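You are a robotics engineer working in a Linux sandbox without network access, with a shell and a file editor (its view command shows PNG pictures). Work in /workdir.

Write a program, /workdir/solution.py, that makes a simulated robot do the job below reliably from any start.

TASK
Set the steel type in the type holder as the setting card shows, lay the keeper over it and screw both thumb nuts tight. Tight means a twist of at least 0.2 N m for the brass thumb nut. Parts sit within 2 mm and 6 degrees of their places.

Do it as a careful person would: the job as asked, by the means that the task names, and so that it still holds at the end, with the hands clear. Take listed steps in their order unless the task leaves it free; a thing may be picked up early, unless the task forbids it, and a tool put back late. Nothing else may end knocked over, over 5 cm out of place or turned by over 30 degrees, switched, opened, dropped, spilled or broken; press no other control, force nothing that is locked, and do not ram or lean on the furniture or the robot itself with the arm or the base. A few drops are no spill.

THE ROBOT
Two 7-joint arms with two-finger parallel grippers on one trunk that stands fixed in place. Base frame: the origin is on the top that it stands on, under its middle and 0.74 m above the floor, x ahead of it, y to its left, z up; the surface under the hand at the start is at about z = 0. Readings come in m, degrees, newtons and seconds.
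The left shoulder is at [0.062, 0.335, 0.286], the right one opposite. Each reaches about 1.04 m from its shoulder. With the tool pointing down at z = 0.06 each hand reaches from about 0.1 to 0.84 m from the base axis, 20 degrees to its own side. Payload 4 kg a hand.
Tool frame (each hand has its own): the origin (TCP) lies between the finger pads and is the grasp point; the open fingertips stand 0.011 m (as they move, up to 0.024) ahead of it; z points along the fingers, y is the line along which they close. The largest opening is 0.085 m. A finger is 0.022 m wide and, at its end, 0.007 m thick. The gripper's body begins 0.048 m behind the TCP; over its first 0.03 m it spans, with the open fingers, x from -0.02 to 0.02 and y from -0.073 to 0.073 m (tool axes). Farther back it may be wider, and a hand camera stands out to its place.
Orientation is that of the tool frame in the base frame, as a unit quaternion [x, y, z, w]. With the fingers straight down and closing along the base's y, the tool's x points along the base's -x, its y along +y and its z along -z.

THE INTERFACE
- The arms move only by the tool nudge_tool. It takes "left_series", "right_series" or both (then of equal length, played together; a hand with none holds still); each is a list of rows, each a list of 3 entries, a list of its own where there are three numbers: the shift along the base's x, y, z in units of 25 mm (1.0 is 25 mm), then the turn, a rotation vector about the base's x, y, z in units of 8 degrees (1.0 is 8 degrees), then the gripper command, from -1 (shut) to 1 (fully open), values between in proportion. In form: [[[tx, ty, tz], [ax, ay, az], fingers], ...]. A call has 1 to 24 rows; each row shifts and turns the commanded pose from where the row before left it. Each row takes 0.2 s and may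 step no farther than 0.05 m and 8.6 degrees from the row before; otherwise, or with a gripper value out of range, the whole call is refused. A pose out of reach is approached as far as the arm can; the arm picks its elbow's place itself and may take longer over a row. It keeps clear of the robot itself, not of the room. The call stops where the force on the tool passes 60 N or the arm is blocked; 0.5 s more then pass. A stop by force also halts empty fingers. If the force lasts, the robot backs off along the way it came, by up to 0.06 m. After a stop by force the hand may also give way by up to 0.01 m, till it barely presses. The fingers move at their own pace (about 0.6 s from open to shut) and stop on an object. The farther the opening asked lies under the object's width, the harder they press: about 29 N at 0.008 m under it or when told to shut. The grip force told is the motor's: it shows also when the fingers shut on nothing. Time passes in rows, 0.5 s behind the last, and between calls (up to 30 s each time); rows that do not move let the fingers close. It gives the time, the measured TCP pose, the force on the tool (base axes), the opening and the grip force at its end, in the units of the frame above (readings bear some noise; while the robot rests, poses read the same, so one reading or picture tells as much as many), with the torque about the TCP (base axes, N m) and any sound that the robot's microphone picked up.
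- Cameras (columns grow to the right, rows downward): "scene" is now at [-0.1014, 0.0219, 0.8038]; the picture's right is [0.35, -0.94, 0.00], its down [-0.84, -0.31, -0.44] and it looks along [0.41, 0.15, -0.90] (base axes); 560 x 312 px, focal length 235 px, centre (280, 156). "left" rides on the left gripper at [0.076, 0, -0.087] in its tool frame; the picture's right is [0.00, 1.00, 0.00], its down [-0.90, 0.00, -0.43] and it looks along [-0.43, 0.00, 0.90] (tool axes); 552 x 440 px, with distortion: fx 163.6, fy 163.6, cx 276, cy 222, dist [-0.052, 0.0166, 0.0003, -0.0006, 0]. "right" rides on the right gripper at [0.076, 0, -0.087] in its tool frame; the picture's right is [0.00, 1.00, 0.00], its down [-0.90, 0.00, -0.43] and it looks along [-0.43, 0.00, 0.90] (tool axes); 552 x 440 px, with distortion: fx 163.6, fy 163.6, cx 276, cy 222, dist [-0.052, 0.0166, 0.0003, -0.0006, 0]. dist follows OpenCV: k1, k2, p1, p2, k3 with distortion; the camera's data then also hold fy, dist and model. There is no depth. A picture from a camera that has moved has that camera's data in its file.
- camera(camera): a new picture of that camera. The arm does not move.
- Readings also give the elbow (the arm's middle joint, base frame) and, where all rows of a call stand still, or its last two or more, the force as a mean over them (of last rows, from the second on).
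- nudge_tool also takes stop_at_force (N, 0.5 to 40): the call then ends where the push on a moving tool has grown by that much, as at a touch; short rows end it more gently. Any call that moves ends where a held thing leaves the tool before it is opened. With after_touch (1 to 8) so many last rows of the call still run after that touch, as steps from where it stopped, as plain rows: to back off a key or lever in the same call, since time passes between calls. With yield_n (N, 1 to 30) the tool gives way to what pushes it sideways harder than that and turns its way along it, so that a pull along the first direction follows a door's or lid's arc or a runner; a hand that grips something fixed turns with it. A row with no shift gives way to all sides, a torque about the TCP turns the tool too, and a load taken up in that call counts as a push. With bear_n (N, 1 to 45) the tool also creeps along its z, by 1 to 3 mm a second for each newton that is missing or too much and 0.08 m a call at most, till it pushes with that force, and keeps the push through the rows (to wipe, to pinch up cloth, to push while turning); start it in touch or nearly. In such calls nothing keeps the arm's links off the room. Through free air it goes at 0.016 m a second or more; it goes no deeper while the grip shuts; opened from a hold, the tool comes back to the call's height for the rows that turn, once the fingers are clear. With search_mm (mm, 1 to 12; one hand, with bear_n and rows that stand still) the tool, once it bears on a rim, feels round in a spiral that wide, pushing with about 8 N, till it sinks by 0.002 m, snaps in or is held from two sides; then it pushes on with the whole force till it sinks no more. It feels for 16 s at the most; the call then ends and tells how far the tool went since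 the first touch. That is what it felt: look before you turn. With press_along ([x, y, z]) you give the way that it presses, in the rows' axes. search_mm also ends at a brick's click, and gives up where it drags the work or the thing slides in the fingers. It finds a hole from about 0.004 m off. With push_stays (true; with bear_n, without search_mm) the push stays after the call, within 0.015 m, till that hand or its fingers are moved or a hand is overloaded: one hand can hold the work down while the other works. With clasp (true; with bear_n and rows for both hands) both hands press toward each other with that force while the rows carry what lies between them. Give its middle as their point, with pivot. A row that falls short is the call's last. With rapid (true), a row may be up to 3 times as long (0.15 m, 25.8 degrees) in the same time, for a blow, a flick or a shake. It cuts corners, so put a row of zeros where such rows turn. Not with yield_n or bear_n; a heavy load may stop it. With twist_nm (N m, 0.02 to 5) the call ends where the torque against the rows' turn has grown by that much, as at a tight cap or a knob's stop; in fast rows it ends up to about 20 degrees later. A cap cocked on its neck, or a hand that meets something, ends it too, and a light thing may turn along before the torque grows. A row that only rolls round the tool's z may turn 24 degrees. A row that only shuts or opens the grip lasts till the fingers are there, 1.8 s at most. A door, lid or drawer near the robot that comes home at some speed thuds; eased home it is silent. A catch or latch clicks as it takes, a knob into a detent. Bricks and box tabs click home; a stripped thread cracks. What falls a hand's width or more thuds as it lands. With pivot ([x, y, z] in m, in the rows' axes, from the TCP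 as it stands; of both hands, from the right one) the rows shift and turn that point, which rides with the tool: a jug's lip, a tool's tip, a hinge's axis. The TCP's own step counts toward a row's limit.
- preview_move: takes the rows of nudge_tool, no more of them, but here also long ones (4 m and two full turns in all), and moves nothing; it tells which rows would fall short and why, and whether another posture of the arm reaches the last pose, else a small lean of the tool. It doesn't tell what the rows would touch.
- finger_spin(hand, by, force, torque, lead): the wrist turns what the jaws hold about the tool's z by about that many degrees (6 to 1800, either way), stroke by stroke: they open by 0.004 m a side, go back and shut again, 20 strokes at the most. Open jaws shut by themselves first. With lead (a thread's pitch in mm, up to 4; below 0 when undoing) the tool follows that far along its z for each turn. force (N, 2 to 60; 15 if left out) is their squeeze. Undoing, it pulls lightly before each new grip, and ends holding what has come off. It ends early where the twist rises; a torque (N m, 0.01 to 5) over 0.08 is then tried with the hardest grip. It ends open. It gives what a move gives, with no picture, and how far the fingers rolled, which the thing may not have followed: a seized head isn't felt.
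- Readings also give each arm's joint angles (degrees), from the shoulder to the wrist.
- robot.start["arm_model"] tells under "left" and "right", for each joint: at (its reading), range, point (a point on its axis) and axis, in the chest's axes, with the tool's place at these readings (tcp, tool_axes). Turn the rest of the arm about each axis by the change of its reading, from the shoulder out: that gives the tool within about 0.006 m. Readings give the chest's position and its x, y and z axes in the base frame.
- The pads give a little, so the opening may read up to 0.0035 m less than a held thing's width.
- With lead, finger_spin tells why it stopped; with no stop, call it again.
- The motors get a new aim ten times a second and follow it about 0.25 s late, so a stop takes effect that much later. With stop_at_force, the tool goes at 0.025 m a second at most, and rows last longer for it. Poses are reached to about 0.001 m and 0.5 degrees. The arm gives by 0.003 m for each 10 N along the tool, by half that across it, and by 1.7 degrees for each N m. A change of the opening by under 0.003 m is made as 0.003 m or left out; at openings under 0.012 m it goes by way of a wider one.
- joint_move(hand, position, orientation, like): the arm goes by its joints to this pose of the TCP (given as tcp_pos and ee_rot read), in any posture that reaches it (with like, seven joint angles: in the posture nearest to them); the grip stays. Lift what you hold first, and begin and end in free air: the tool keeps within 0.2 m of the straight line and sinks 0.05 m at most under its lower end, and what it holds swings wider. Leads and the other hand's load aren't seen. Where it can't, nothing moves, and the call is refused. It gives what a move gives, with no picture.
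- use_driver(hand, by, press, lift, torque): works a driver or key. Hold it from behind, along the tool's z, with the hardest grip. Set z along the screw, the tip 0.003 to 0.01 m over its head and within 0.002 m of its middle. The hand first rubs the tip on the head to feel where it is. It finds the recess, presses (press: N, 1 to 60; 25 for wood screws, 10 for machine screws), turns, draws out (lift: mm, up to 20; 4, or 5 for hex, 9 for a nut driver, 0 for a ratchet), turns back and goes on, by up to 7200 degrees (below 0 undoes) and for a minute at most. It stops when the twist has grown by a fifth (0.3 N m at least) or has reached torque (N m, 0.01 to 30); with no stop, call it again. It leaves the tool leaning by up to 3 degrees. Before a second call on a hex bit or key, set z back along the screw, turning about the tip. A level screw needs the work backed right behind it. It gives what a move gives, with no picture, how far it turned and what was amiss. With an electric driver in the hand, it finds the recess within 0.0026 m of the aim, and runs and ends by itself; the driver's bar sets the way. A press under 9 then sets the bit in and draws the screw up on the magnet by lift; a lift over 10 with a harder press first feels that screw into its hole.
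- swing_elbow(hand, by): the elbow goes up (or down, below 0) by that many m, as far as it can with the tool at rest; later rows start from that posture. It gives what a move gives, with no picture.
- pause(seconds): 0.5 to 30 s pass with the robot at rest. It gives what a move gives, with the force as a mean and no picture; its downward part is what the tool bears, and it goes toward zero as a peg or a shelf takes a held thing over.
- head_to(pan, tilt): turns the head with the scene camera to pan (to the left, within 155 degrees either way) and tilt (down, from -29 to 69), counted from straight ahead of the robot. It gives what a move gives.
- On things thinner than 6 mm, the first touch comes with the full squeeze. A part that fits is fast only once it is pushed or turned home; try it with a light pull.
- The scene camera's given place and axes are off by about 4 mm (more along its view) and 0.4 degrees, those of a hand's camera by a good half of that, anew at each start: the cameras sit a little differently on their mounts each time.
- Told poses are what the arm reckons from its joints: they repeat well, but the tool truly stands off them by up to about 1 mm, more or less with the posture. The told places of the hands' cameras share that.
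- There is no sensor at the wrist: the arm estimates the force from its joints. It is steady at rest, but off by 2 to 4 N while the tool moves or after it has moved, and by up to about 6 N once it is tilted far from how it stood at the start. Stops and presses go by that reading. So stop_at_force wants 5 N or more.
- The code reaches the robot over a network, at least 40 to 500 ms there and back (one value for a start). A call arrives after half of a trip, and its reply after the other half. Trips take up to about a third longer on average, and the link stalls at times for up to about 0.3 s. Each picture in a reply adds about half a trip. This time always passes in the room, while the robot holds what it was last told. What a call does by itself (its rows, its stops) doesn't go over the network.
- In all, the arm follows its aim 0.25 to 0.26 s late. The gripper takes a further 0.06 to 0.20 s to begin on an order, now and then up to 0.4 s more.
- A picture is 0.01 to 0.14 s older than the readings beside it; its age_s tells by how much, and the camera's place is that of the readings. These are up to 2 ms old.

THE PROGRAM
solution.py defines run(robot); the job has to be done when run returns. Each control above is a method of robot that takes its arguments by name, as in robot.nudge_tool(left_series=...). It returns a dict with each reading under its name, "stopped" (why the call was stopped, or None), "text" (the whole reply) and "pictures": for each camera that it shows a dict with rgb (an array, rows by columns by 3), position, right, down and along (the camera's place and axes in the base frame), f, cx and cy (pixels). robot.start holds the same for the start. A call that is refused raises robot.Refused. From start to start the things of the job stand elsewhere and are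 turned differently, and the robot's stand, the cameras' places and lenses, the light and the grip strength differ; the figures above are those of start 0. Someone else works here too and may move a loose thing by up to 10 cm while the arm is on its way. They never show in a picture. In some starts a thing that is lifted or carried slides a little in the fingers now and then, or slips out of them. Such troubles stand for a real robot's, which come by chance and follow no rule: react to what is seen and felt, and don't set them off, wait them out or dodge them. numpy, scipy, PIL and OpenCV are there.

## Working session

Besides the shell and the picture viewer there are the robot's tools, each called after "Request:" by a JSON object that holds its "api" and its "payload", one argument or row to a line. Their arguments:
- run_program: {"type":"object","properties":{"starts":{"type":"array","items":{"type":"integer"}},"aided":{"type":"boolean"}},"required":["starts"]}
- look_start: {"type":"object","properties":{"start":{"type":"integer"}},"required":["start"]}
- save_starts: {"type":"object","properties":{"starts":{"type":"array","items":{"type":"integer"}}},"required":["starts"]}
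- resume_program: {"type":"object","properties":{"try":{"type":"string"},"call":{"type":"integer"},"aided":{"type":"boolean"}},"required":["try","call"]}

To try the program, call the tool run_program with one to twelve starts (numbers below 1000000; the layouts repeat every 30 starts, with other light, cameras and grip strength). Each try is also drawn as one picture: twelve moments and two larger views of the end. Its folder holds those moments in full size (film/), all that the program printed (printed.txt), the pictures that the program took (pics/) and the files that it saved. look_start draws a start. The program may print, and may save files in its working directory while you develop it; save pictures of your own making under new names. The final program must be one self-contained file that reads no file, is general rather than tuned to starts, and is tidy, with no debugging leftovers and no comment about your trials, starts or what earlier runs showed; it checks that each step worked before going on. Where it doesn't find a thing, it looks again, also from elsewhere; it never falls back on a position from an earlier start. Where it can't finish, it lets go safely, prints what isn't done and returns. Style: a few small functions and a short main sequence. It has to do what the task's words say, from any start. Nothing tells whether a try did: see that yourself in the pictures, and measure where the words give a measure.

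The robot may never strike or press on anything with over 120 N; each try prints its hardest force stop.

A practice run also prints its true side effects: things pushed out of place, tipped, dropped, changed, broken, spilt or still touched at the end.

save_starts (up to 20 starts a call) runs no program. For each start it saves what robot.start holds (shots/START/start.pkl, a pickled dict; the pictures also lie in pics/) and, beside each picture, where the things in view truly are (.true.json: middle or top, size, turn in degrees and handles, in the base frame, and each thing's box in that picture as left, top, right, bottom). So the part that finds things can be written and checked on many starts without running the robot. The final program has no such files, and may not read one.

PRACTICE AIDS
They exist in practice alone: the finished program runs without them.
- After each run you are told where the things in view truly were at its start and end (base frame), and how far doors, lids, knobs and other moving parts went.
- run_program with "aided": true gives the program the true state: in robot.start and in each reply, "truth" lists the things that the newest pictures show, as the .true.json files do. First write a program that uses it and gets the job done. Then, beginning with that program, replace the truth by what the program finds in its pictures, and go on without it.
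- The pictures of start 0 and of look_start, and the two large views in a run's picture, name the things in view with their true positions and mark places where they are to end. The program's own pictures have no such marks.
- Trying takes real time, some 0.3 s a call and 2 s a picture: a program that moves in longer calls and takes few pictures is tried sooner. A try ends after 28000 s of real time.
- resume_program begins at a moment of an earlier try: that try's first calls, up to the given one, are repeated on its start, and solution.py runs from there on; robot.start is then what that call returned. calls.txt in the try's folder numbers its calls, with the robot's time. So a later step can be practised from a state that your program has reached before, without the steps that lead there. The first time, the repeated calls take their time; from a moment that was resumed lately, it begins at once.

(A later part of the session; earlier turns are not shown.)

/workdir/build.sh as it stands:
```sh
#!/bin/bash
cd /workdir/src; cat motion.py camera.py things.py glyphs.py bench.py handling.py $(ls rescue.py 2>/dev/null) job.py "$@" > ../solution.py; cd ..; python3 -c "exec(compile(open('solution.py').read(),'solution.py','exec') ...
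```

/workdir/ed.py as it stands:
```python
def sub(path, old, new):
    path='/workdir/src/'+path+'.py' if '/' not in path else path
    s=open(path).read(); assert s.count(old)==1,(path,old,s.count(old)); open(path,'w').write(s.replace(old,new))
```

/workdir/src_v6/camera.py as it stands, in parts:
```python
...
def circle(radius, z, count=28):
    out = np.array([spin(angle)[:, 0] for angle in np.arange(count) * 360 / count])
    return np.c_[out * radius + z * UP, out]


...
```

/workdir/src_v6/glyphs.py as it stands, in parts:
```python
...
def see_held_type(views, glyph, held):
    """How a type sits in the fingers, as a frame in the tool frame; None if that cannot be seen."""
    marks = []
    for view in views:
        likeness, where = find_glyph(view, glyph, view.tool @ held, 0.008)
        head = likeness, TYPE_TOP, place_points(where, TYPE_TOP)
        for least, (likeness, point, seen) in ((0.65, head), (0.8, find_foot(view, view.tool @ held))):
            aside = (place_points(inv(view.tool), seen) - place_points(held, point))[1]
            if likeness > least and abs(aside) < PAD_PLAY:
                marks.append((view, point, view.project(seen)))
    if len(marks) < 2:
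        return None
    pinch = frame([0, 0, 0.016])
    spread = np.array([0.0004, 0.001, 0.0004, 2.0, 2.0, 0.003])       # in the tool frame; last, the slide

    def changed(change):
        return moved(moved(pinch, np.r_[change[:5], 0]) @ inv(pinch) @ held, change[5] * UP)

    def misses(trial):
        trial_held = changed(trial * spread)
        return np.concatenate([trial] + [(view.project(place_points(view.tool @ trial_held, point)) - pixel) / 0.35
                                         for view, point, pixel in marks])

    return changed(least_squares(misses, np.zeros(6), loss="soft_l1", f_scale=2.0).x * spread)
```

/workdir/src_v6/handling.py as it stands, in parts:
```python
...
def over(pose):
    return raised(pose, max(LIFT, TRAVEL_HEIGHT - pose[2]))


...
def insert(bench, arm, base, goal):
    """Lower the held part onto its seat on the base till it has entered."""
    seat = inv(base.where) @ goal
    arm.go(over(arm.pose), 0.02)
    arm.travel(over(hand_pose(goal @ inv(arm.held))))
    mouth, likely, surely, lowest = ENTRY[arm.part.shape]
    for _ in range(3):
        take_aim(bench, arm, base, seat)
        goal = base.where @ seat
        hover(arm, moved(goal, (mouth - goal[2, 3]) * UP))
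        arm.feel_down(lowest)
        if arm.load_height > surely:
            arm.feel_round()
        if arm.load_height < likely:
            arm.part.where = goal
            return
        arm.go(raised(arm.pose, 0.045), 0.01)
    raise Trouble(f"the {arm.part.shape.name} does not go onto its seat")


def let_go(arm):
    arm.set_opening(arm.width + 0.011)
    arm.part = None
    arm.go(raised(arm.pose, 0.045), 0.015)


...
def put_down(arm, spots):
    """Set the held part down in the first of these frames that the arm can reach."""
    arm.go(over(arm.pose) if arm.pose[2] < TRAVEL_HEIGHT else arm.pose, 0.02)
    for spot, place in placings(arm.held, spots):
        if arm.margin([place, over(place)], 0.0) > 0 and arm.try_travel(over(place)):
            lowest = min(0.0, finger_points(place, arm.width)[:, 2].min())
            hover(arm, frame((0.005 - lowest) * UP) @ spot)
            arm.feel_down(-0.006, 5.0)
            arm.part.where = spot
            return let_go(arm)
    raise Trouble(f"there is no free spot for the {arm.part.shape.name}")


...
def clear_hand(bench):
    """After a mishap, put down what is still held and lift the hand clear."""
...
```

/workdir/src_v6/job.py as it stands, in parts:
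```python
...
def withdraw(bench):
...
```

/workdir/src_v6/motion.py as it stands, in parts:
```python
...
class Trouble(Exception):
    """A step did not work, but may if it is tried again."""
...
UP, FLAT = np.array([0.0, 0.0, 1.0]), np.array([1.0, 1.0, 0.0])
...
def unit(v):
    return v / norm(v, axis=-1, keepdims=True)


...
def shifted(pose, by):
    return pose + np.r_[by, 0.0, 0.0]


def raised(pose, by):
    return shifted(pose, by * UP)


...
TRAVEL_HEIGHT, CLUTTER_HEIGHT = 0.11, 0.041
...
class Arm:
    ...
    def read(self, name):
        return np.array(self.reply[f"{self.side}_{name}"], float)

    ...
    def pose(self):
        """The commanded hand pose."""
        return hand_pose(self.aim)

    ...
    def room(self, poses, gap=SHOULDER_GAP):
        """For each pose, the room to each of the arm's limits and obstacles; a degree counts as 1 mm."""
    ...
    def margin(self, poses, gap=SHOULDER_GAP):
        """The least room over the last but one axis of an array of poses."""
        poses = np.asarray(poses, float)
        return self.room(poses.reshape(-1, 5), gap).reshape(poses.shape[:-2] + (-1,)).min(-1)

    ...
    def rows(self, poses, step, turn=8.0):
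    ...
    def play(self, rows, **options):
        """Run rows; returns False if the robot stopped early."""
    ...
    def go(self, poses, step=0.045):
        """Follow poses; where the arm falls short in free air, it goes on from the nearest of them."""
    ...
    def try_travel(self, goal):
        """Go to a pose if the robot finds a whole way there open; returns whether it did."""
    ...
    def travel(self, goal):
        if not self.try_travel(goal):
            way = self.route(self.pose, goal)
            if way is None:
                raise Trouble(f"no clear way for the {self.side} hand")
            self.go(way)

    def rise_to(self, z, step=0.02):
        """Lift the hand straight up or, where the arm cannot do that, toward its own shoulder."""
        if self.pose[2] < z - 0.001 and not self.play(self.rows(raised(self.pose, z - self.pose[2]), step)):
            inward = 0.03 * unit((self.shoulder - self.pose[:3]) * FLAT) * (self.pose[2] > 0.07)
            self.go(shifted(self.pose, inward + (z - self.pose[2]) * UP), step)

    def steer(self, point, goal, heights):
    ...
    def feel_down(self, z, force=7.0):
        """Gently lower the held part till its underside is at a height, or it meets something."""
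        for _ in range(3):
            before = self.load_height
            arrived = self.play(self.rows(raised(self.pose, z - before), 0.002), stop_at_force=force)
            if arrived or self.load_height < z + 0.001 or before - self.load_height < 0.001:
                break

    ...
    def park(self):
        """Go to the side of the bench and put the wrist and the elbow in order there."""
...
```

```bash
cd /workdir; cat > tmp/e1.py <<'EOF'
from ed import sub
sub('motion', '''        """Lift the hand straight up or, where the arm cannot do that, toward its own shoulder."""
        if self.pose[2] < z - 0.001 and not self.play(self.rows(raised(self.pose, z - self.pose[2]), step)):
            inward = 0.03 * unit((self.shoulder - self.pose[:3]) * FLAT) * (self.pose[2] > 0.07)
            self.go(shifted(self.pose, inward + (z - self.pose[2]) * UP), step)
''', '''        """Lift the hand straight up or, where the arm cannot do that, slantwise to where it has more room."""
        if self.pose[2] > z - 0.001 or self.play(self.rows(raised(self.pose, z - self.pose[2]), step)):
            return
        top, free = raised(self.pose, z - self.pose[2]), self.pose[2] > 0.07
        tops = np.array([[shifted(top, free * aside[:3])] for far in (0.03, 0.05) for aside in circle(far, 0, 12)])
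        tops = tops[np.argsort(-self.margin(tops))[:12]]
        self.play(self.rows(next(filter(self.in_reach, tops), top), step))
        if self.pose[2] < min(z, TRAVEL_HEIGHT) - 0.01:
            raise Trouble(f"the {self.side} hand cannot be lifted")
''')
sub('handling', '''    arm.go(over(arm.pose), 0.02)
    arm.travel(over(hand''', '''    arm.rise_to(over(arm.pose)[2])
    arm.travel(over(hand''')
sub('handling', '''    arm.go(over(arm.pose) if arm.pose[2] < TRAVEL_HEIGHT else arm.pose, 0.02)
''', '''    arm.rise_to(over(arm.pose)[2])
''')
sub('handling', '''    arm.go(raised(arm.pose, 0.045), 0.015)
''', '''    arm.rise_to(arm.pose[2] + 0.045, 0.015)
''')
sub('glyphs', "((0.65, head)", "((0.7, head)")
EOF
./py tmp/e1.py; cat > src/stuck.py <<'EOF'


def run(robot):
    arm = Arm(robot, "right")
    arm.opening = 0.0
    np.set_printoptions(precision=3, suppress=True)
    arm.rise_to(over(arm.pose)[2])
    print(arm.pose, arm.read("joint angles"))
    print(arm.try_travel(np.array([0.2, 0.1, 0.11, -90, 12])), arm.pose)
EOF
./build.sh stuck.py
```

```text
1745 solution.py
```

Request:
{"api": "resume_program", "payload": {
  "try": "040_start146",
  "call": 498,
  "aided": true
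}}

```text
start 146: the program ran to its end; ended at 758 s after 6 calls; force stops 0; side effects: ty left1 is still touched; picture: runs/043_start146/film.png
truly, at the start (base frame, m): figure seven type middle [0.154, 0.431, 0.025], turned -77.0 degrees; dash type middle [0.168, 0.369, 0.025], turned -77.0 degrees; letter k type middle [0.175, 0.337, 0.025], turned -77.0 degrees; figure two type middle [0.216, 0.429, 0.025], turned -77.0 degrees; letter p type middle [0.23, 0.367, 0.025], turned -77.0 degrees; figure three type middle [0.139, -0.103, 0.025], turned -62.0 degrees; figure five type middle [0.154, -0.131, 0.025], turned -62.0 degrees; letter l type middle [0.17, -0.159, 0.025], turned -62.0 degrees; figure seven type middle [0.184, -0.06, 0.025], turned -62.0 degrees; figure four type middle [0.215, -0.116, 0.025], turned -62.0 degrees; type keeper middle [0.262, 0.176, 0.02], turned -90.0 degrees; brass thumb nut middle [0.302, 0.347, 0.008], turned -98.0 degrees; brass thumb nut middle [0.35, -0.066, 0.008], turned -63.0 degrees; setting card middle [0.496, 0.373, 0.133], turned -75.0 degrees; keeper rest middle [0.262, 0.176, 0.009], turned -90.0 degrees; letter f type middle [0.2, -0.088, 0.025], turned -62.0 degrees
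truly, at the end (base frame, m): figure seven type middle [0.199, 0.104, 0.084], turned -90.0 degrees; dash type middle [0.195, 0.122, 0.027], turned -90.0 degrees; letter k type middle [0.195, 0.202, 0.027], turned -90.0 degrees; figure two type middle [0.195, 0.138, 0.027], turned -90.0 degrees; figure three type middle [0.195, 0.17, 0.027], turned -90.0 degrees; figure five type middle [0.154, -0.131, 0.025], turned -62.0 degrees; letter l type middle [0.17, -0.159, 0.025], turned -62.0 degrees; figure seven type middle [0.195, 0.186, 0.027], turned -90.0 degrees; figure four type middle [0.215, -0.116, 0.025], turned -62.0 degrees; type keeper middle [0.262, 0.176, 0.02], turned -90.0 degrees; brass thumb nut middle [0.302, 0.347, 0.008], turned -98.0 degrees; brass thumb nut middle [0.35, -0.066, 0.008], turned -63.0 degrees; type holder middle [0.195, 0.13, 0.027], turned -90.0 degrees; keeper rest middle [0.262, 0.176, 0.009], turned -90.0 degrees; letter f type middle [0.2, -0.088, 0.025], turned -62.0 degrees; letter r type middle [0.124, -0.075, 0.025], turned -62.0 degrees
[  0.198   0.401   0.167 -76.507  12.119] [ 72.3  64.  -22.5  28.8  16.   78.1  21. ]
True [  0.2    0.1    0.11 -90.    12.  ]
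```

```bash
cd /workdir; cat > tmp/e2.py <<'EOF'
from ed import sub
sub('job', '''def withdraw(bench):
    try:
        clear_hand(bench)
        if bench.busy:
            bench.busy.park()
''', '''def withdraw(bench):
    """Put down what is still held, if need be right under the hand, and take the hand away."""
    arm = bench.busy
    try:
        with suppress(Trouble):
            clear_hand(bench)
        if arm and arm.part:
            arm.feel_down(0.0, 5.0)
            let_go(arm)
        if arm:
            arm.park()
''')
EOF
./py tmp/e2.py; rm src/stuck.py; ./build.sh devlog.py; awk 'length>120' src/{motion,camera,things,glyphs,bench,handling,rescue,job}.py
```

```text
1852 solution.py
```

Request:
{"api": "run_program", "payload": {
  "starts": [146,176,130,132,134,136,137,138,139,140,161,183],
  "aided": true
}}

```text
start 146: the program ran to its end; ended at 1267 s after 670 calls; force stops 0; side effects: none; picture: runs/044_start146/film.png
truly, at the start (base frame, m): figure seven type middle [0.154, 0.431, 0.025], turned -77.0 degrees; dash type middle [0.168, 0.369, 0.025], turned -77.0 degrees; letter k type middle [0.175, 0.337, 0.025], turned -77.0 degrees; figure two type middle [0.216, 0.429, 0.025], turned -77.0 degrees; letter p type middle [0.23, 0.367, 0.025], turned -77.0 degrees; figure three type middle [0.139, -0.103, 0.025], turned -62.0 degrees; figure five type middle [0.154, -0.131, 0.025], turned -62.0 degrees; letter l type middle [0.17, -0.159, 0.025], turned -62.0 degrees; figure seven type middle [0.184, -0.06, 0.025], turned -62.0 degrees; figure four type middle [0.215, -0.116, 0.025], turned -62.0 degrees; type keeper middle [0.262, 0.176, 0.02], turned -90.0 degrees; brass thumb nut middle [0.302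, 0.347, 0.008], turned -98.0 degrees; brass thumb nut middle [0.35, -0.066, 0.008], turned -63.0 degrees; setting card middle [0.496, 0.373, 0.133], turned -75.0 degrees; keeper rest middle [0.262, 0.176, 0.009], turned -90.0 degrees; letter f type middle [0.2, -0.088, 0.025], turned -62.0 degrees
truly, at the end (base frame, m): figure seven type middle [0.196, 0.102, 0.027], turned -90.0 degrees; dash type middle [0.196, 0.118, 0.027], turned -90.0 degrees; letter k type middle [0.196, 0.198, 0.027], turned -90.0 degrees; figure two type middle [0.196, 0.134, 0.027], turned -90.0 degrees; letter p type middle [0.196, 0.054, 0.027], turned -90.0 degrees; figure three type middle [0.196, 0.166, 0.027], turned -91.0 degrees; figure five type middle [0.196, 0.15, 0.027], turned -90.0 degrees; letter l type middle [0.196, 0.07, 0.027], turned -90.0 degrees; figure seven type middle [0.196, 0.182, 0.027], turned -91.0 degrees; figure four type middle [0.196, 0.086, 0.027], turned -90.0 degrees; type keeper middle [0.196, 0.127, 0.039], turned -91.0 degrees; brass thumb nut middle [0.195, 0.02, 0.049], turned -115.0 degrees; brass thumb nut middle [0.197, 0.232, 0.049], turned 17.0 degrees; outer plate middle [0.162, -0.807, 0.02], turned -90.0 degrees; push-on clip middle [0.217, -0.807, 0.019], turned -90.0 degrees; outer plate middle [0.272, -0.807, 0.02], turned -90.0 degrees

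start 176: the program ran to its end; ended at 1347 s after 728 calls; force stops 0; side effects: none; picture: runs/044_start176/film.png
truly, at the start (base frame, m): figure seven type middle [0.154, 0.431, 0.025], turned -77.0 degrees; dash type middle [0.168, 0.369, 0.025], turned -77.0 degrees; letter k type middle [0.175, 0.337, 0.025], turned -77.0 degrees; figure two type middle [0.216, 0.429, 0.025], turned -77.0 degrees; letter p type middle [0.23, 0.367, 0.025], turned -77.0 degrees; figure three type middle [0.139, -0.103, 0.025], turned -62.0 degrees; figure five type middle [0.154, -0.131, 0.025], turned -62.0 degrees; letter l type middle [0.17, -0.159, 0.025], turned -62.0 degrees; figure seven type middle [0.184, -0.06, 0.025], turned -62.0 degrees; figure four type middle [0.215, -0.116, 0.025], turned -62.0 degrees; type keeper middle [0.262, 0.176, 0.02], turned -90.0 degrees; brass thumb nut middle [0.302, 0.347, 0.008], turned -98.0 degrees; brass thumb nut middle [0.35, -0.066, 0.008], turned -63.0 degrees; keeper rest middle [0.262, 0.176, 0.009], turned -90.0 degrees; setting card middle [0.496, 0.373, 0.133], turned -75.0 degrees; type holder middle [0.195, 0.13, 0.027], turned -90.0 degrees
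truly, at the end (base frame, m): letter k type middle [0.195, 0.202, 0.027], turned -90.0 degrees; figure two type middle [0.195, 0.138, 0.027], turned -90.0 degrees; figure three type middle [0.195, 0.17, 0.027], turned -90.0 degrees; figure five type middle [0.195, 0.154, 0.027], turned -90.0 degrees; letter l type middle [0.195, 0.074, 0.027], turned -90.0 degrees; figure seven type middle [0.195, 0.186, 0.027], turned -90.0 degrees; figure four type middle [0.195, 0.09, 0.027], turned -90.0 degrees; type keeper middle [0.195, 0.13, 0.039], turned -90.0 degrees; brass thumb nut middle [0.195, 0.236, 0.049], turned -2.0 degrees; brass thumb nut middle [0.195, 0.024, 0.049], turned -47.0 degrees; outer plate middle [0.162, -0.807, 0.02], turned -90.0 degrees; push-on clip middle [0.217, -0.807, 0.019], turned -90.0 degrees; outer plate middle [0.272, -0.807, 0.02], turned -90.0 degrees; plate board middle [0.245, -0.86, 0.011], turned -90.0 degrees; push-on clip middle [0.327, -0.807, 0.019], turned -90.0 degrees; inner plate middle [0.162, -0.913, 0.02], turned -90.0 degrees

start 130: the program ran to its end; ended at 1199 s after 624 calls; force stops 0; side effects: none; picture: runs/044_start130/film.png
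truly, at the start (base frame, m): figure seven type middle [0.198, 0.467, 0.025], turned -80.0 degrees; dash type middle [0.209, 0.404, 0.025], turned -80.0 degrees; letter k type middle [0.215, 0.372, 0.025], turned -80.0 degrees; figure two type middle [0.26, 0.462, 0.025], turned -80.0 degrees; letter p type middle [0.271, 0.399, 0.025], turned -80.0 degrees; figure three type middle [0.214, -0.113, 0.025], turned -109.0 degrees; figure five type middle [0.204, -0.143, 0.025], turned -109.0 degrees; letter l type middle [0.193, -0.173, 0.025], turned -109.0 degrees; figure seven type middle [0.276, -0.117, 0.025], turned -109.0 degrees; figure four type middle [0.255, -0.178, 0.025], turned -109.0 degrees; type keeper middle [0.338, 0.142, 0.02], turned -99.0 degrees; brass thumb nut middle [0.363, 0.311, 0.008], turned -78.0 degrees; brass thumb nut middle [0.422, -0.002, 0.008], turned -95.0 degrees; setting card middle [0.516, 0.36, 0.133], turned -93.0 degrees; figure one type middle [0.265, 0.43, 0.025], turned -80.0 degrees; type holder leaflet middle [0.582, -0.105, 0.133], turned -84.0 degrees
truly, at the end (base frame, m): figure seven type middle [0.245, 0.184, 0.027], turned -91.0 degrees; dash type middle [0.244, 0.12, 0.027], turned -90.0 degrees; letter k type middle [0.245, 0.2, 0.027], turned -90.0 degrees; figure two type middle [0.244, 0.136, 0.027], turned -90.0 degrees; letter p type middle [0.244, 0.056, 0.027], turned -90.0 degrees; figure three type middle [0.245, 0.168, 0.027], turned -91.0 degrees; figure five type middle [0.245, 0.152, 0.027], turned -91.0 degrees; letter l type middle [0.244, 0.072, 0.027], turned -90.0 degrees; figure seven type middle [0.244, 0.104, 0.027], turned -91.0 degrees; figure four type middle [0.244, 0.088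, 0.027], turned -91.0 degrees; type keeper middle [0.245, 0.128, 0.039], turned -90.0 degrees; brass thumb nut middle [0.243, 0.022, 0.049], turned -95.0 degrees; brass thumb nut middle [0.245, 0.234, 0.049], turned -13.0 degrees; outer plate middle [0.212, -0.807, 0.02], turned -90.0 degrees; push-on clip middle [0.267, -0.807, 0.019], turned -90.0 degrees; outer plate middle [0.322, -0.807, 0.02], turned -90.0 degrees

start 132: the program ran to its end; ended at 1381 s after 605 calls; force stops 0; side effects: none; picture: runs/044_start132/film.png
truly, at the start (base frame, m): figure seven type middle [0.176, 0.42, 0.025], turned -55.0 degrees; dash type middle [0.212, 0.367, 0.025], turned -55.0 degrees; letter k type middle [0.231, 0.341, 0.025], turned -55.0 degrees; figure two type middle [0.234, 0.441, 0.025], turned -55.0 degrees; letter p type middle [0.271, 0.388, 0.025], turned -55.0 degrees; figure three type middle [0.158, -0.122, 0.025], turned -73.0 degrees; figure five type middle [0.167, -0.153, 0.025], turned -73.0 degrees; letter l type middle [0.176, -0.183, 0.025], turned -73.0 degrees; figure seven type middle [0.21, -0.089, 0.025], turned -73.0 degrees; figure four type middle [0.229, -0.151, 0.025], turned -73.0 degrees; type keeper middle [0.395, 0.151, 0.02], turned -103.0 degrees; brass thumb nut middle [0.305, 0.199, 0.008], turned -79.0 degrees; brass thumb nut middle [0.289, -0.115, 0.008], turned -89.0 degrees; setting card middle [0.592, 0.328, 0.133], turned -89.0 degrees; keeper rest middle [0.395, 0.151, 0.009], turned -103.0 degrees; letter f type middle [0.22, -0.12, 0.025], turned -73.0 degrees
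truly, at the end (base frame, m): figure seven type middle [0.245, 0.103, 0.027], turned -90.0 degrees; dash type middle [0.245, 0.119, 0.027], turned -90.0 degrees; letter k type middle [0.245, 0.199, 0.027], turned -90.0 degrees; figure two type middle [0.245, 0.135, 0.027], turned -90.0 degrees; letter p type middle [0.244, 0.055, 0.027], turned -90.0 degrees; figure three type middle [0.245, 0.167, 0.027], turned -90.0 degrees; figure five type middle [0.245, 0.151, 0.027], turned -90.0 degrees; letter l type middle [0.245, 0.071, 0.027], turned -90.0 degrees; figure seven type middle [0.245, 0.183, 0.027], turned -90.0 degrees; figure four type middle [0.245, 0.087, 0.027], turned -90.0 degrees; type keeper middle [0.245, 0.128, 0.039], turned -90.0 degrees; brass thumb nut middle [0.245, 0.233, 0.049], turned 83.0 degrees; brass thumb nut middle [0.244, 0.021, 0.049], turned -88.0 degrees; outer plate middle [0.212, -0.807, 0.02], turned -90.0 degrees; push-on clip middle [0.267, -0.807, 0.019], turned -90.0 degrees; outer plate middle [0.322, -0.807, 0.02], turned -90.0 degrees

start 134: the program ran to its end; ended at 1322 s after 698 calls; force stops 0; side effects: none; picture: runs/044_start134/film.png
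truly, at the start (base frame, m): figure seven type middle [0.256, 0.44, 0.025], turned -118.0 degrees; dash type middle [0.225, 0.384, 0.025], turned -118.0 degrees; letter k type middle [0.21, 0.356, 0.025], turned -118.0 degrees; figure two type middle [0.301, 0.398, 0.025], turned -118.0 degrees; letter p type middle [0.271, 0.342, 0.025], turned -118.0 degrees; figure three type middle [0.134, -0.115, 0.025], turned -70.0 degrees; figure five type middle [0.145, -0.145, 0.025], turned -70.0 degrees; letter l type middle [0.156, -0.175, 0.025], turned -70.0 degrees; figure seven type middle [0.185, -0.08, 0.025], turned -70.0 degrees; figure four type middle [0.207, -0.14, 0.025], turned -70.0 degrees; type keeper middle [0.39, 0.155, 0.02], turned -111.0 degrees; brass thumb nut middle [0.39, 0.341, 0.008], turned -70.0 degrees; brass thumb nut middle [0.363, -0.06, 0.008], turned -85.0 degrees; setting card middle [0.578, 0.329, 0.133], turned -86.0 degrees; keeper rest middle [0.39, 0.155, 0.009], turned -111.0 degrees; type holder middle [0.245, 0.13, 0.027], turned -90.0 degrees
truly, at the end (base frame, m): figure seven type middle [0.245, 0.186, 0.027], turned -91.0 degrees; dash type middle [0.244, 0.122, 0.027], turned -90.0 degrees; letter k type middle [0.245, 0.202, 0.027], turned -90.0 degrees; figure two type middle [0.245, 0.138, 0.027], turned -90.0 degrees; letter p type middle [0.244, 0.058, 0.027], turned -90.0 degrees; figure three type middle [0.245, 0.17, 0.027], turned -91.0 degrees; figure five type middle [0.244, 0.154, 0.027], turned -91.0 degrees; letter l type middle [0.244, 0.074, 0.027], turned -91.0 degrees; figure seven type middle [0.244, 0.106, 0.027], turned -91.0 degrees; figure four type middle [0.244, 0.09, 0.027], turned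 -90.0 degrees; type keeper middle [0.245, 0.13, 0.039], turned -91.0 degrees; brass thumb nut middle [0.243, 0.024, 0.049], turned -91.0 degrees; brass thumb nut middle [0.245, 0.236, 0.049], turned -33.0 degrees; outer plate middle [0.212, -0.807, 0.02], turned -90.0 degrees; push-on clip middle [0.267, -0.807, 0.019], turned -90.0 degrees; outer plate middle [0.322, -0.807, 0.02], turned -90.0 degrees

start 136: the program ran to its end; ended at 1400 s after 828 calls; force stops 0; side effects: none; picture: runs/044_start136/film.png
truly, at the start (base frame, m): figure seven type middle [0.214, 0.451, 0.025], turned -60.0 degrees; dash type middle [0.247, 0.395, 0.025], turned -60.0 degrees; letter k type middle [0.263, 0.368, 0.025], turned -60.0 degrees; figure two type middle [0.274, 0.467, 0.025], turned -60.0 degrees; letter p type middle [0.306, 0.412, 0.025], turned -60.0 degrees; figure three type middle [0.148, -0.091, 0.025], turned -115.0 degrees; figure five type middle [0.134, -0.12, 0.025], turned -115.0 degrees; letter l type middle [0.12, -0.149, 0.025], turned -115.0 degrees; figure seven type middle [0.209, -0.102, 0.025], turned -115.0 degrees; figure four type middle [0.182, -0.16, 0.025], turned -115.0 degrees; type keeper middle [0.342, 0.117, 0.02], turned -103.0 degrees; brass thumb nut middle [0.332, 0.279, 0.008], turned -62.0 degrees; brass thumb nut middle [0.319, -0.073, 0.008], turned -108.0 degrees; setting card middle [0.509, 0.352, 0.133], turned -90.0 degrees; figure one type middle [0.29, 0.44, 0.025], turned -60.0 degrees; type holder leaflet middle [0.537, -0.097, 0.133], turned -82.0 degrees
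truly, at the end (base frame, m): figure seven type middle [0.246, 0.185, 0.027], turned -90.0 degrees; dash type middle [0.245, 0.121, 0.027], turned -90.0 degrees; letter k type middle [0.245, 0.201, 0.027], turned -90.0 degrees; figure two type middle [0.245, 0.138, 0.027], turned -90.0 degrees; letter p type middle [0.245, 0.057, 0.027], turned -90.0 degrees; figure three type middle [0.246, 0.169, 0.027], turned -90.0 degrees; figure five type middle [0.246, 0.153, 0.027], turned -90.0 degrees; letter l type middle [0.245, 0.074, 0.027], turned -90.0 degrees; figure seven type middle [0.245, 0.105, 0.027], turned -90.0 degrees; figure four type middle [0.245, 0.089, 0.027], turned -90.0 degrees; type keeper middle [0.245, 0.129, 0.039], turned -90.0 degrees; brass thumb nut middle [0.245, 0.235, 0.049], turned -2.0 degrees; brass thumb nut middle [0.245, 0.023, 0.049], turned 11.0 degrees; outer plate middle [0.212, -0.807, 0.02], turned -90.0 degrees; push-on clip middle [0.267, -0.807, 0.019], turned -90.0 degrees; outer plate middle [0.322, -0.807, 0.02], turned -90.0 degrees

start 137: the program ran to its end; ended at 1203 s after 661 calls; force stops 1, the hardest at 60 N; side effects: none; picture: runs/044_start137/film.png
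truly, at the start (base frame, m): figure seven type middle [0.209, 0.399, 0.025], turned -76.0 degrees; dash type middle [0.225, 0.337, 0.025], turned -76.0 degrees; letter k type middle [0.233, 0.306, 0.025], turned -76.0 degrees; figure two type middle [0.271, 0.398, 0.025], turned -76.0 degrees; letter p type middle [0.287, 0.336, 0.025], turned -76.0 degrees; figure three type middle [0.171, -0.122, 0.025], turned -103.0 degrees; figure five type middle [0.164, -0.153, 0.025], turned -103.0 degrees; letter l type middle [0.157, -0.184, 0.025], turned -103.0 degrees; figure seven type middle [0.233, -0.12, 0.025], turned -103.0 degrees; figure four type middle [0.219, -0.182, 0.025], turned -103.0 degrees; type keeper middle [0.342, 0.126, 0.02], turned -102.0 degrees; brass thumb nut middle [0.413, 0.332, 0.008], turned -87.0 degrees; brass thumb nut middle [0.33, -0.055, 0.008], turned -106.0 degrees; setting card middle [0.568, 0.324, 0.133], turned -84.0 degrees; keeper rest middle [0.342, 0.126, 0.009], turned -102.0 degrees; type holder leaflet middle [0.54, -0.203, 0.133], turned -81.0 degrees
truly, at the end (base frame, m): figure seven type middle [0.231, 0.202, 0.027], turned -91.0 degrees; dash type middle [0.23, 0.138, 0.027], turned -91.0 degrees; letter k type middle [0.232, 0.218, 0.027], turned -91.0 degrees; figure two type middle [0.23, 0.154, 0.027], turned -90.0 degrees; letter p type middle [0.229, 0.074, 0.027], turned -90.0 degrees; figure three type middle [0.231, 0.186, 0.027], turned -91.0 degrees; figure five type middle [0.23, 0.17, 0.027], turned -91.0 degrees; letter l type middle [0.229, 0.09, 0.027], turned -91.0 degrees; figure seven type middle [0.23, 0.122, 0.027], turned -91.0 degrees; figure four type middle [0.229, 0.106, 0.027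], turned -91.0 degrees; type keeper middle [0.23, 0.147, 0.039], turned -91.0 degrees; brass thumb nut middle [0.228, 0.04, 0.049], turned -110.0 degrees; brass thumb nut middle [0.232, 0.252, 0.049], turned -10.0 degrees; outer plate middle [0.212, -0.807, 0.02], turned -90.0 degrees; push-on clip middle [0.267, -0.807, 0.019], turned -90.0 degrees; outer plate middle [0.322, -0.807, 0.02], turned -90.0 degrees

start 138: the program ran to its end; ended at 1252 s after 617 calls; force stops 0; side effects: none; picture: runs/044_start138/film.png
truly, at the start (base frame, m): letter k type middle [0.167, 0.421, 0.025], turned -96.0 degrees; figure two type middle [0.235, 0.494, 0.025], turned -96.0 degrees; letter p type middle [0.228, 0.43, 0.025], turned -96.0 degrees; figure three type middle [0.199, -0.025, 0.025], turned -92.0 degrees; figure five type middle [0.198, -0.057, 0.025], turned -92.0 degrees; letter l type middle [0.197, -0.089, 0.025], turned -92.0 degrees; figure seven type middle [0.259, -0.011, 0.025], turned -92.0 degrees; figure four type middle [0.258, -0.075, 0.025], turned -92.0 degrees; type keeper middle [0.365, 0.208, 0.02], turned -100.0 degrees; brass thumb nut middle [0.373, 0.453, 0.008], turned -117.0 degrees; brass thumb nut middle [0.278, 0.068, 0.008], turned -80.0 degrees; letter f type middle [0.259, -0.043, 0.025], turned -92.0 degrees; type holder leaflet middle [0.539, -0.147, 0.133], turned -91.0 degrees; setting card middle [0.527, 0.345, 0.133], turned -90.0 degrees; letter r type middle [0.2, 0.007, 0.025], turned -92.0 degrees; type block middle [0.229, -0.042, 0.008], turned -92.0 degrees
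truly, at the end (base frame, m): figure seven type middle [0.245, 0.206, 0.027], turned -90.0 degrees; dash type middle [0.245, 0.222, 0.027], turned -90.0 degrees; figure two type middle [0.245, 0.238, 0.027], turned -90.0 degrees; letter p type middle [0.245, 0.159, 0.027], turned -90.0 degrees; figure five type middle [0.245, 0.254, 0.027], turned -90.0 degrees; letter l type middle [0.245, 0.174, 0.027], turned -91.0 degrees; figure four type middle [0.245, 0.191, 0.027], turned -90.0 degrees; type keeper middle [0.245, 0.23, 0.039], turned -90.0 degrees; brass thumb nut middle [0.244, 0.124, 0.049], turned 169.0 degrees; brass thumb nut middle [0.245, 0.336, 0.049], turned -18.0 degrees; outer plate middle [0.212, -0.707, 0.02], turned -90.0 degrees; inner plate middle [0.212, -0.813, 0.02], turned -90.0 degrees; push-on clip middle [0.267, -0.707, 0.019], turned -90.0 degrees; inner plate middle [0.267, -0.813, 0.02], turned -90.0 degrees; plate board middle [0.295, -0.76, 0.011], turned -90.0 degrees; outer plate middle [0.322, -0.707, 0.02], turned -90.0 degrees

start 139: the program ran to its end; ended at 1339 s after 602 calls; force stops 0; side effects: none; picture: runs/044_start139/film.png
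truly, at the start (base frame, m): figure seven type middle [0.237, 0.441, 0.025], turned -102.0 degrees; dash type middle [0.224, 0.379, 0.025], turned -102.0 degrees; letter k type middle [0.217, 0.347, 0.025], turned -102.0 degrees; figure two type middle [0.293, 0.413, 0.025], turned -102.0 degrees; letter p type middle [0.279, 0.35, 0.025], turned -102.0 degrees; figure three type middle [0.142, -0.085, 0.025], turned -126.0 degrees; figure five type middle [0.124, -0.11, 0.025], turned -126.0 degrees; letter l type middle [0.105, -0.136, 0.025], turned -126.0 degrees; figure seven type middle [0.2, -0.107, 0.025], turned -126.0 degrees; figure four type middle [0.162, -0.159, 0.025], turned -126.0 degrees; type keeper middle [0.353, 0.117, 0.02], turned -91.0 degrees; brass thumb nut middle [0.382, 0.316, 0.008], turned -77.0 degrees; brass thumb nut middle [0.348, -0.054, 0.008], turned -114.0 degrees; keeper rest middle [0.353, 0.117, 0.009], turned -91.0 degrees; figure one type middle [0.286, 0.381, 0.025], turned -102.0 degrees; setting card middle [0.549, 0.302, 0.133], turned -85.0 degrees
truly, at the end (base frame, m): figure seven type middle [0.242, 0.106, 0.027], turned -90.0 degrees; dash type middle [0.242, 0.122, 0.027], turned -90.0 degrees; letter k type middle [0.243, 0.202, 0.027], turned -91.0 degrees; figure two type middle [0.242, 0.138, 0.027], turned -91.0 degrees; letter p type middle [0.242, 0.058, 0.027], turned -91.0 degrees; figure three type middle [0.243, 0.17, 0.027], turned -91.0 degrees; figure five type middle [0.243, 0.154, 0.027], turned -91.0 degrees; letter l type middle [0.242, 0.074, 0.027], turned -90.0 degrees; figure seven type middle [0.243, 0.186, 0.027], turned -91.0 degrees; figure four type middle [0.242, 0.09,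 0.027], turned -91.0 degrees; type keeper middle [0.242, 0.13, 0.039], turned -90.0 degrees; brass thumb nut middle [0.241, 0.024, 0.049], turned -77.0 degrees; brass thumb nut middle [0.243, 0.236, 0.049], turned -51.0 degrees; outer plate middle [0.212, -0.807, 0.02], turned -90.0 degrees; push-on clip middle [0.267, -0.807, 0.019], turned -90.0 degrees; outer plate middle [0.322, -0.807, 0.02], turned -90.0 degrees

start 140: the program ran to its end; ended at 1140 s after 593 calls; force stops 0; side effects: none; picture: runs/044_start140/film.png
truly, at the start (base frame, m): figure seven type middle [0.183, 0.452, 0.025], turned -69.0 degrees; dash type middle [0.206, 0.392, 0.025], turned -69.0 degrees; letter k type middle [0.217, 0.362, 0.025], turned -69.0 degrees; figure two type middle [0.245, 0.458, 0.025], turned -69.0 degrees; letter p type middle [0.267, 0.398, 0.025], turned -69.0 degrees; figure three type middle [0.193, -0.091, 0.025], turned -73.0 degrees; figure five type middle [0.202, -0.122, 0.025], turned -73.0 degrees; letter l type middle [0.211, -0.153, 0.025], turned -73.0 degrees; figure seven type middle [0.246, -0.059, 0.025], turned -73.0 degrees; figure four type middle [0.264, -0.12, 0.025], turned -73.0 degrees; type keeper middle [0.401, 0.176, 0.02], turned -90.0 degrees; brass thumb nut middle [0.358, 0.381, 0.008], turned -106.0 degrees; brass thumb nut middle [0.356, -0.059, 0.008], turned -81.0 degrees; letter f type middle [0.255, -0.089, 0.025], turned -73.0 degrees; figure one type middle [0.256, 0.428, 0.025], turned -69.0 degrees; keeper rest middle [0.401, 0.176, 0.009], turned -90.0 degrees
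truly, at the end (base frame, m): figure seven type middle [0.295, 0.236, 0.027], turned -90.0 degrees; dash type middle [0.295, 0.171, 0.027], turned -90.0 degrees; letter k type middle [0.295, 0.251, 0.027], turned -90.0 degrees; figure two type middle [0.295, 0.188, 0.027], turned -90.0 degrees; letter p type middle [0.295, 0.107, 0.027], turned -90.0 degrees; figure three type middle [0.295, 0.22, 0.027], turned -90.0 degrees; figure five type middle [0.295, 0.204, 0.027], turned -90.0 degrees; letter l type middle [0.295, 0.124, 0.027], turned -90.0 degrees; figure seven type middle [0.295, 0.156, 0.027], turned -91.0 degrees; figure four type middle [0.295, 0.14, 0.027], turned -91.0 degrees; type keeper middle [0.295, 0.179, 0.039], turned -90.0 degrees; brass thumb nut middle [0.295, 0.073, 0.049], turned -150.0 degrees; brass thumb nut middle [0.295, 0.285, 0.049], turned -62.0 degrees; outer plate middle [0.262, -0.757, 0.02], turned -90.0 degrees; push-on clip middle [0.317, -0.757, 0.019], turned -90.0 degrees; inner plate middle [0.262, -0.863, 0.02], turned -90.0 degrees

start 161: the program ran to its end; ended at 1333 s after 747 calls; force stops 0; side effects: none; picture: runs/044_start161/film.png
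truly, at the start (base frame, m): figure seven type middle [0.216, 0.573, 0.025], turned -106.0 degrees; dash type middle [0.198, 0.512, 0.025], turned -106.0 degrees; letter k type middle [0.189, 0.481, 0.025], turned -106.0 degrees; figure two type middle [0.269, 0.541, 0.025], turned -106.0 degrees; letter p type middle [0.251, 0.48, 0.025], turned -106.0 degrees; figure three type middle [0.187, -0.005, 0.025], turned -108.0 degrees; figure five type middle [0.177, -0.035, 0.025], turned -108.0 degrees; letter l type middle [0.167, -0.066, 0.025], turned -108.0 degrees; figure seven type middle [0.249, -0.008, 0.025], turned -108.0 degrees; figure four type middle [0.229, -0.069, 0.025], turned -108.0 degrees; type keeper middle [0.328, 0.216, 0.02], turned -80.0 degrees; brass thumb nut middle [0.289, 0.388, 0.008], turned -56.0 degrees; brass thumb nut middle [0.325, 0.03, 0.008], turned -107.0 degrees; type holder leaflet middle [0.527, -0.122, 0.133], turned -96.0 degrees; letter f type middle [0.239, -0.039, 0.025], turned -108.0 degrees; figure one type middle [0.26, 0.51, 0.025], turned -106.0 degrees
truly, at the end (base frame, m): letter k type middle [0.245, 0.3, 0.027], turned -90.0 degrees; figure two type middle [0.244, 0.236, 0.027], turned -90.0 degrees; figure three type middle [0.245, 0.268, 0.027], turned -91.0 degrees; figure five type middle [0.245, 0.252, 0.027], turned -90.0 degrees; figure seven type middle [0.245, 0.284, 0.027], turned -90.0 degrees; type keeper middle [0.244, 0.228, 0.039], turned -90.0 degrees; brass thumb nut middle [0.244, 0.122, 0.049], turned 122.0 degrees; brass thumb nut middle [0.245, 0.334, 0.049], turned -26.0 degrees; outer plate middle [0.212, -0.707, 0.02], turned -90.0 degrees; inner plate middle [0.212, -0.813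, 0.02], turned -90.0 degrees; push-on clip middle [0.267, -0.707, 0.019], turned -90.0 degrees; inner plate middle [0.267, -0.813, 0.02], turned -90.0 degrees; plate board middle [0.295, -0.76, 0.011], turned -90.0 degrees; outer plate middle [0.322, -0.707, 0.02], turned -90.0 degrees; inner plate middle [0.322, -0.813, 0.02], turned -90.0 degrees; letter e type middle [0.207, 0.542, 0.025], turned -106.0 degrees

start 183: the program ran to its end; ended at 2514 s after 1302 calls; force stops 0; side effects: none; picture: runs/044_start183/film.png
truly, at the start (base frame, m): figure seven type middle [0.116, 0.115, 0.025], turned -86.0 degrees; dash type middle [0.121, 0.052, 0.025], turned -86.0 degrees; letter k type middle [0.123, 0.02, 0.025], turned -86.0 degrees; figure two type middle [0.177, 0.103, 0.025], turned -86.0 degrees; letter p type middle [0.181, 0.039, 0.025], turned -86.0 degrees; figure three type middle [0.193, -0.494, 0.025], turned -88.0 degrees; figure five type middle [0.194, -0.526, 0.025], turned -88.0 degrees; letter l type middle [0.195, -0.558, 0.025], turned -88.0 degrees; figure seven type middle [0.252, -0.476, 0.025], turned -88.0 degrees; figure four type middle [0.254, -0.54, 0.025], turned -88.0 degrees; type keeper middle [0.279, -0.194, 0.02], turned -79.0 degrees; brass thumb nut middle [0.284, -0.019, 0.008], turned -111.0 degrees; brass thumb nut middle [0.321, -0.351, 0.008], turned -121.0 degrees; type holder leaflet middle [0.49, -0.573, 0.133], turned -98.0 degrees; setting card middle [0.508, -0.058, 0.133], turned -101.0 degrees; letter f type middle [0.253, -0.508, 0.025], turned -88.0 degrees
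truly, at the end (base frame, m): figure seven type middle [0.193, -0.244, 0.027], turned -90.0 degrees; dash type middle [0.193, -0.228, 0.027], turned -90.0 degrees; letter k type middle [0.194, -0.148, 0.027], turned -90.0 degrees; figure two type middle [0.193, -0.212, 0.027], turned -91.0 degrees; letter p type middle [0.192, -0.292, 0.027], turned -90.0 degrees; figure three type middle [0.193, -0.18, 0.027], turned -90.0 degrees; figure five type middle [0.193, -0.196, 0.027], turned -90.0 degrees; letter l type middle [0.193, -0.276, 0.027], turned -90.0 degrees; figure seven type middle [0.194, -0.164, 0.027], turned -91.0 degrees; figure four type middle [0.193, -0.26, 0.027], turned -90.0 degrees; type keeper middle [0.193, -0.219, 0.039], turned -91.0 degrees; brass thumb nut middle [0.194, -0.114, 0.049], turned -64.0 degrees; brass thumb nut middle [0.192, -0.326, 0.049], turned -4.0 degrees; letter f type middle [0.253, -0.508, 0.025], turned -88.0 degrees; type block middle [0.223, -0.509, 0.008], turned -88.0 degrees; letter r type middle [0.192, -0.462, 0.025], turned -88.0 degrees
```

```bash
cd /workdir; for d in runs/044_start*; do echo "== $d"; grep -E "TROUBLE|SHORT|LOOKED|SEARCHED" $d/log.txt | cut -c1-130; done; grep -n -B22 -A14 "60 N" runs/044_start137/log.txt | cut -c1-230
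```

```text
== runs/044_start130
[341s 265]   SEARCHED to 19.8
[345s 269]     SHORT right insert fetch rows 5 pose [  0.24   0.05   0.1  -89.91  11.12] q [ 40.2  29.3 -26.5 117.6  16.7  26.7  1
[364s 287]   SEARCHED to 10.2
[456s 352]   SEARCHED to 16.5
[579s 459]   SEARCHED to 17.7
[976s 829]   SEARCHED to 50.3
== runs/044_start132
[200s 131]   SEARCHED to 7.6
[297s 204]   SEARCHED to 7.2
[475s 335]   SEARCHED to 18.0
== runs/044_start134
[313s 230]   SEARCHED to 7.2
[410s 296]   SEARCHED to 15.3
[920s 760] TROUBLE the nut is no longer where it was call 570
[1052s 863] LOOKED FOR nut [403.8, 415.4, 0.9] tilt 0.0 brass thumb nut err [-0.2, 1.4, 0.9] yaw -93.1 tilt 0
== runs/044_start136
[178s 133]   SEARCHED to 9.2
[229s 174] TROUBLE a part slipped out of the fingers call 185
[398s 317] LOOKED FOR type [253.5, 271.1, 0.0] tilt 0.0 dash type err [-0.5, -0.9, 0.0] yaw 1.3 tilt 0
[573s 452] TROUBLE a part slipped out of the fingers call 448
[609s 477] LOOKED FOR type [184.0, -160.7, 6.0] tilt 0.0 figure four type err [2.0, -0.7, 0.0] yaw 0.1 tilt 0
[651s 511] TROUBLE a part slipped out of the fingers call 523
[686s 538] LOOKED FOR type [123.4, -150.4, 6.0] tilt 0.0 letter l type err [1.4, -0.4, -0.0] yaw 0.3 tilt 0
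[699s 547] TROUBLE a part slipped out of the fingers call 570
[752s 586] LOOKED FOR type [123.6, -150.7, 6.0] tilt 0.0 letter l type err [1.6, -0.7, -0.0] yaw -0.5 tilt 0
[868s 677]     SHORT right approach new rows 35 pose [   0.34    0.12    0.1  -102.98    0.2 ] q [ 32.4  50.6 -46.3  84.2  38.8  6
== runs/044_start137
[379s 278]   SEARCHED to 15.7
[383s 281] TROUBLE a piece of type does not stand in its pocket call 309
[441s 317] LOOKED FOR type [231.1, 187.6, 7.6] tilt 0.0 figure three type err [0.1, 1.6, -0.4] yaw 0.4 tilt 0
[533s 387]   SEARCHED to 15.7
== runs/044_start138
[523s 385]   SEARCHED to 8.8
[1225s 1071]     SHORT left wring new rows 1 pose [  0.25   0.13   0.07 157.99   0.36] q [ 43.8  23.1  -4.7 136.6   7.2  20.4 -32.
== runs/044_start139
[517s 373]   SEARCHED to 18.2
[586s 439]     SHORT left new insert rows 2 pose [ 0.24  0.14  0.06 90.12 -0.12] q [ 30.1  26.3 -20.8 138.5  29.8  18.6  12.4] elb
[586s 439]   SEARCHED to 16.0
[700s 544]   SEARCHED to 17.9
[1310s 1128]     SHORT left wring new rows 1 pose [  0.24   0.03   0.07 148.2    0.03] q [ 55.6  29.   -4.4 122.1   5.6  29.3 -32.
== runs/044_start140
[225s 164]   SEARCHED to 7.6
== runs/044_start146
[236s 183]     SHORT right new insert rows 2 pose [  0.2    0.17   0.06 -89.78  -3.94] q [ 68.2  46.1 -11.5  87.5  11.6  50.2   5.
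[236s 183]   SEARCHED to 13.3
[240s 185]     SHORT right let_go set_line rows 3 pose [  0.19   0.16   0.1  -90.17  -3.65] q [ 67.7  42.8 -12.5  85.3  10.6  56.7
[243s 188] TROUBLE a piece of type does not stand in its pocket call 177
[278s 213] LOOKED FOR type [196.5, 166.4, 8.0] tilt 0.0 figure three type err [0.5, 0.4, -0.0] yaw -0.2 tilt 0
[406s 304]   SEARCHED to 15.9
== runs/044_start161
[379s 285]   SEARCHED to 9.8
[487s 373] TROUBLE a part slipped out of the fingers call 420
[539s 415] LOOKED FOR type [166.1, -68.0, 7.7] tilt 19.1 letter l type err [0.3, -1.2, -0.3] yaw -4.3 tilt 19
[643s 483] LOOKED FOR type [150.0, 100.0, 0.0] tilt 0.0 letter l type err [0.0, -1.0, 0.0] yaw -1.0 tilt 0
[778s 599]     SHORT right new insert rows 7 pose [  0.25   0.34   0.08 -17.4   -0.14] q [ 63.9  71.2 -44.2  36.1  41.9  81.9  74.
[1110s 945]   SEARCHED to 48.1
== runs/044_start176
[233s 169] TROUBLE a part slipped out of the fingers call 183
[333s 245] LOOKED FOR type [218.5, 422.0, 21.0] tilt 90.0 figure two type err [1.4, -1.3, 0.0] yaw 86.3 tilt 90
[445s 316] LOOKED FOR type [310.0, -340.0, 0.0] tilt 0.0 figure two type err [1.0, 2.0, 0.0] yaw 1.0 tilt 0
[499s 358]   SEARCHED to 8.1
== runs/044_start183
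[146s 99] TROUBLE a part slipped out of the fingers call 87
[332s 250] LOOKED FOR type [131.0, -186.5, 6.0] tilt 90.0 figure seven type err [2.3, 0.9, 0.0] yaw 17.4 tilt 90
[431s 330] LOOKED FOR type [94.9, -179.3, 6.0] tilt 90.0 figure seven type err [1.9, 0.9, 0.0] yaw 102.6 tilt 90
[474s 355] TROUBLE the fingers did not close on the type call 279
[682s 521] LOOKED FOR type [1.2, -215.3, 6.0] tilt 90.0 figure seven type err [1.2, 0.4, 0.0] yaw -144.6 tilt 90
[716s 540]     SHORT left approach new rows 60 pose [ 0.31 -0.16  0.21 34.61 22.21] q [ 26.4  47.  -48.9  73.5  12.3  68.4  77.7] 
[785s 592] LOOKED FOR type [310.0, 60.0, 0.0] tilt 0.0 figure seven type err [2.0, 1.0, 0.0] yaw 0.0 tilt 0
[924s 703] TROUBLE a part slipped out of the fingers call 577
[1052s 809] LOOKED FOR type [245.7, -214.9, 6.5] tilt 90.0 figure four type err [2.6, 0.5, 0.5] yaw 82.5 tilt 90
[1142s 883] LOOKED FOR type [92.1, -181.4, 6.0] tilt 90.0 figure four type err [2.1, 0.1, 0.0] yaw 60.6 tilt 90
[1169s 900] TROUBLE there is no free spot for the type call 727
[1237s 961] LOOKED FOR type [91.3, -180.0, 6.0] tilt 90.0 figure four type err [1.3, 0.9, 0.0] yaw 149.4 tilt 90
[1334s 1027] LOOKED FOR type [390.0, 140.0, 0.0] tilt 0.0 figure four type err [0.0, 0.0, 0.0] yaw 0.0 tilt 0
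[1402s 1077]     SHORT right steer grasp rows 2 pose [   0.21   -0.56    0.07 -177.91  -27.9 ] q [-43.1  35.2  -7.5 121.3  27.8  5
[1550s 1231]     SHORT left new insert rows 2 pose [ 0.2  -0.23  0.06 88.98  1.28] q [ 66.   51.5 -20.2  77.8  20.4  53.2  -1.3] e
[1550s 1231]   SEARCHED to 14.6
[1553s 1235]     SHORT left let_go set_line rows 1 pose [ 0.19 -0.23  0.05 90.16  0.97] q [ 65.4  52.  -20.9  78.   19.7  52.8  -0
90-[280s 206]      foot 0.98 [-0.0, 0.0, 0.0]
91-[280s 206]   aim shot 29 change [-0.1, -0.2, 0.1] [ 0.   -0.19 -0.  ] | held letter p type err [0.2, 1.3, 0.4] yaw 0.3 tilt 3 | base type holder err [-0.3, 2.0] yaw 0.2 tilt 0 z -0.4
92-[287s 213]   felt to 14.2 F [-1.1  0.6  1.2]
93-[290s 216]      glyph check_type 0.95 [0.4, 0.4] letter p type err [0.3, 1.6, -0.4] yaw 0.2 tilt 0
94-[341s 246]      align calibrate 0.96 [2.4, -1.6, 0.0] [ 0.    0.   -0.48]
95-[341s 246]      align calibrate 0.96 [0.0, 0.0, 0.0] [ 0.  0. -0.]
96-[341s 246] calibrated left [-1.08  1.05  5.54 -0.07  0.15  0.13  0.44] type holder err [-1.9, -0.5] yaw -0.3 tilt 0 shot 37
97-[346s 249] == call 276 type ('left', 'pick', array([ 0.17, -0.12,  0.05, 77.39,  0.  ]), 'place', array([ 0.24,  0.17,  0.05, 90.18, -0.  ]), 'goal', [244.6, 172.0, 7.6], 'cost', 12, 'of', 47, 'q', [57, 38, -29, 99, 23, 50, 6])
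98-[349s 251]      glyph confirm 0.93 [2.0, -2.6] 
99-[349s 251]   confirm ([-3.0, -1.4, 0.0], 'figure three type err [-2.9, -0.2, -0.0] yaw 0.4 tilt 0') shot 37
100-[354s 254]   picked w 0.0173
101-[364s 264]      align trace 0.97 [-0.8, -1.0, -0.0] [ 0.    0.   -0.02]
102-[364s 264]      align trace 0.97 [-0.8, -1.0, -0.0] [ 0.    0.   -0.02]
103-[364s 264]      align trace 0.97 [-0.8, -1.0, -0.0] [ 0.    0.   -0.02]
104-[364s 264]      glyph see_held_type 0.95 [-0.4, -3.0] 
105-[364s 264]      foot 0.93 [0.0, -1.0, 1.8]
106-[364s 264]      glyph see_held_type 0.93 [-0.4, -2.6] 
107-[364s 264]      foot 0.86 [-0.0, -0.8, 1.4]
108-[364s 264]   aim shot 39 change [-0.5, 0.9, -0.8] [ 2.71 -0.97  0.  ] | held figure three type err [-2.5, -0.3, -0.1] yaw -0.4 tilt 30 | base type holder err [-2.9, 0.3] yaw -0.3 tilt 0 z -0.4
109-[373s 271]     # 303 nudge_tool STOP stopped in row 4 (left hand): the force on the tool changed by as much as was asked; the commanded pose now li
110-[374s 272]     # 304 nudge_tool STOP stopped in row 3 (left hand): the force on the tool changed by as much as was asked; the commanded pose now li
111-[374s 272]   felt to 23.3 F [ 0.3 -1.3 -0.3]
112:[379s 278]     # 305 nudge_tool STOP stopped in row 2 (left hand): the force on the tool passed its limit at 60 N (the readings are from after the 
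113-[379s 278]   SEARCHED to 15.7
114-[383s 281]      glyph check_type 0.6 [0.4, 0.2] figure two type err [11.5, 15.9, -0.4] yaw 0.7 tilt 0
115-[383s 281] TROUBLE a piece of type does not stand in its pocket call 309
116-[392s 286]      align find_again 1.0 [0.1, -1.1, 0.0] [ 0.    0.   -1.11]
117-[392s 286] find_again holder True type holder err [-2.0, -0.8] yaw -0.1 tilt 0 shot 41
118-[415s 299]      align find_again 1.0 [-1.7, -0.7, 0.0] [ 0.    0.   -0.57]
119-[415s 299] find_again type block True type block err [-0.3, 1.8, -0.5] yaw 0.4 tilt 0 shot 42
120-[441s 317]   closely at [231.1, 187.6, 26.6] True shot 48
121-[441s 317] LOOKED FOR type [231.1, 187.6, 7.6] tilt 0.0 figure three type err [0.1, 1.6, -0.4] yaw 0.4 tilt 0
122-[448s 322] == call 351 type ('right', 'pick', array([   0.23,   -0.12,    0.05, -102.61,    0.  ]), 'place', array([  0.23,   0.12,   0.05, -91.11,  -0.  ]), 'goal', [228.6, 121.2, 7.6], 'cost', 8, 'of', 74, 'q', [29, 18, -26,
123-[451s 324]      glyph confirm 0.95 [-0.6, 0.2] 
124-[451s 324]   confirm ([0.3, 0.5, 0.0], 'figure seven type err [0.1, 1.3, -0.0] yaw 0.4 tilt 0') shot 48
125-[458s 328]   picked w 0.0168
126-[467s 337]      align trace 1.0 [-2.6, 1.4, 0.4] [0.   0.   0.29]
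```

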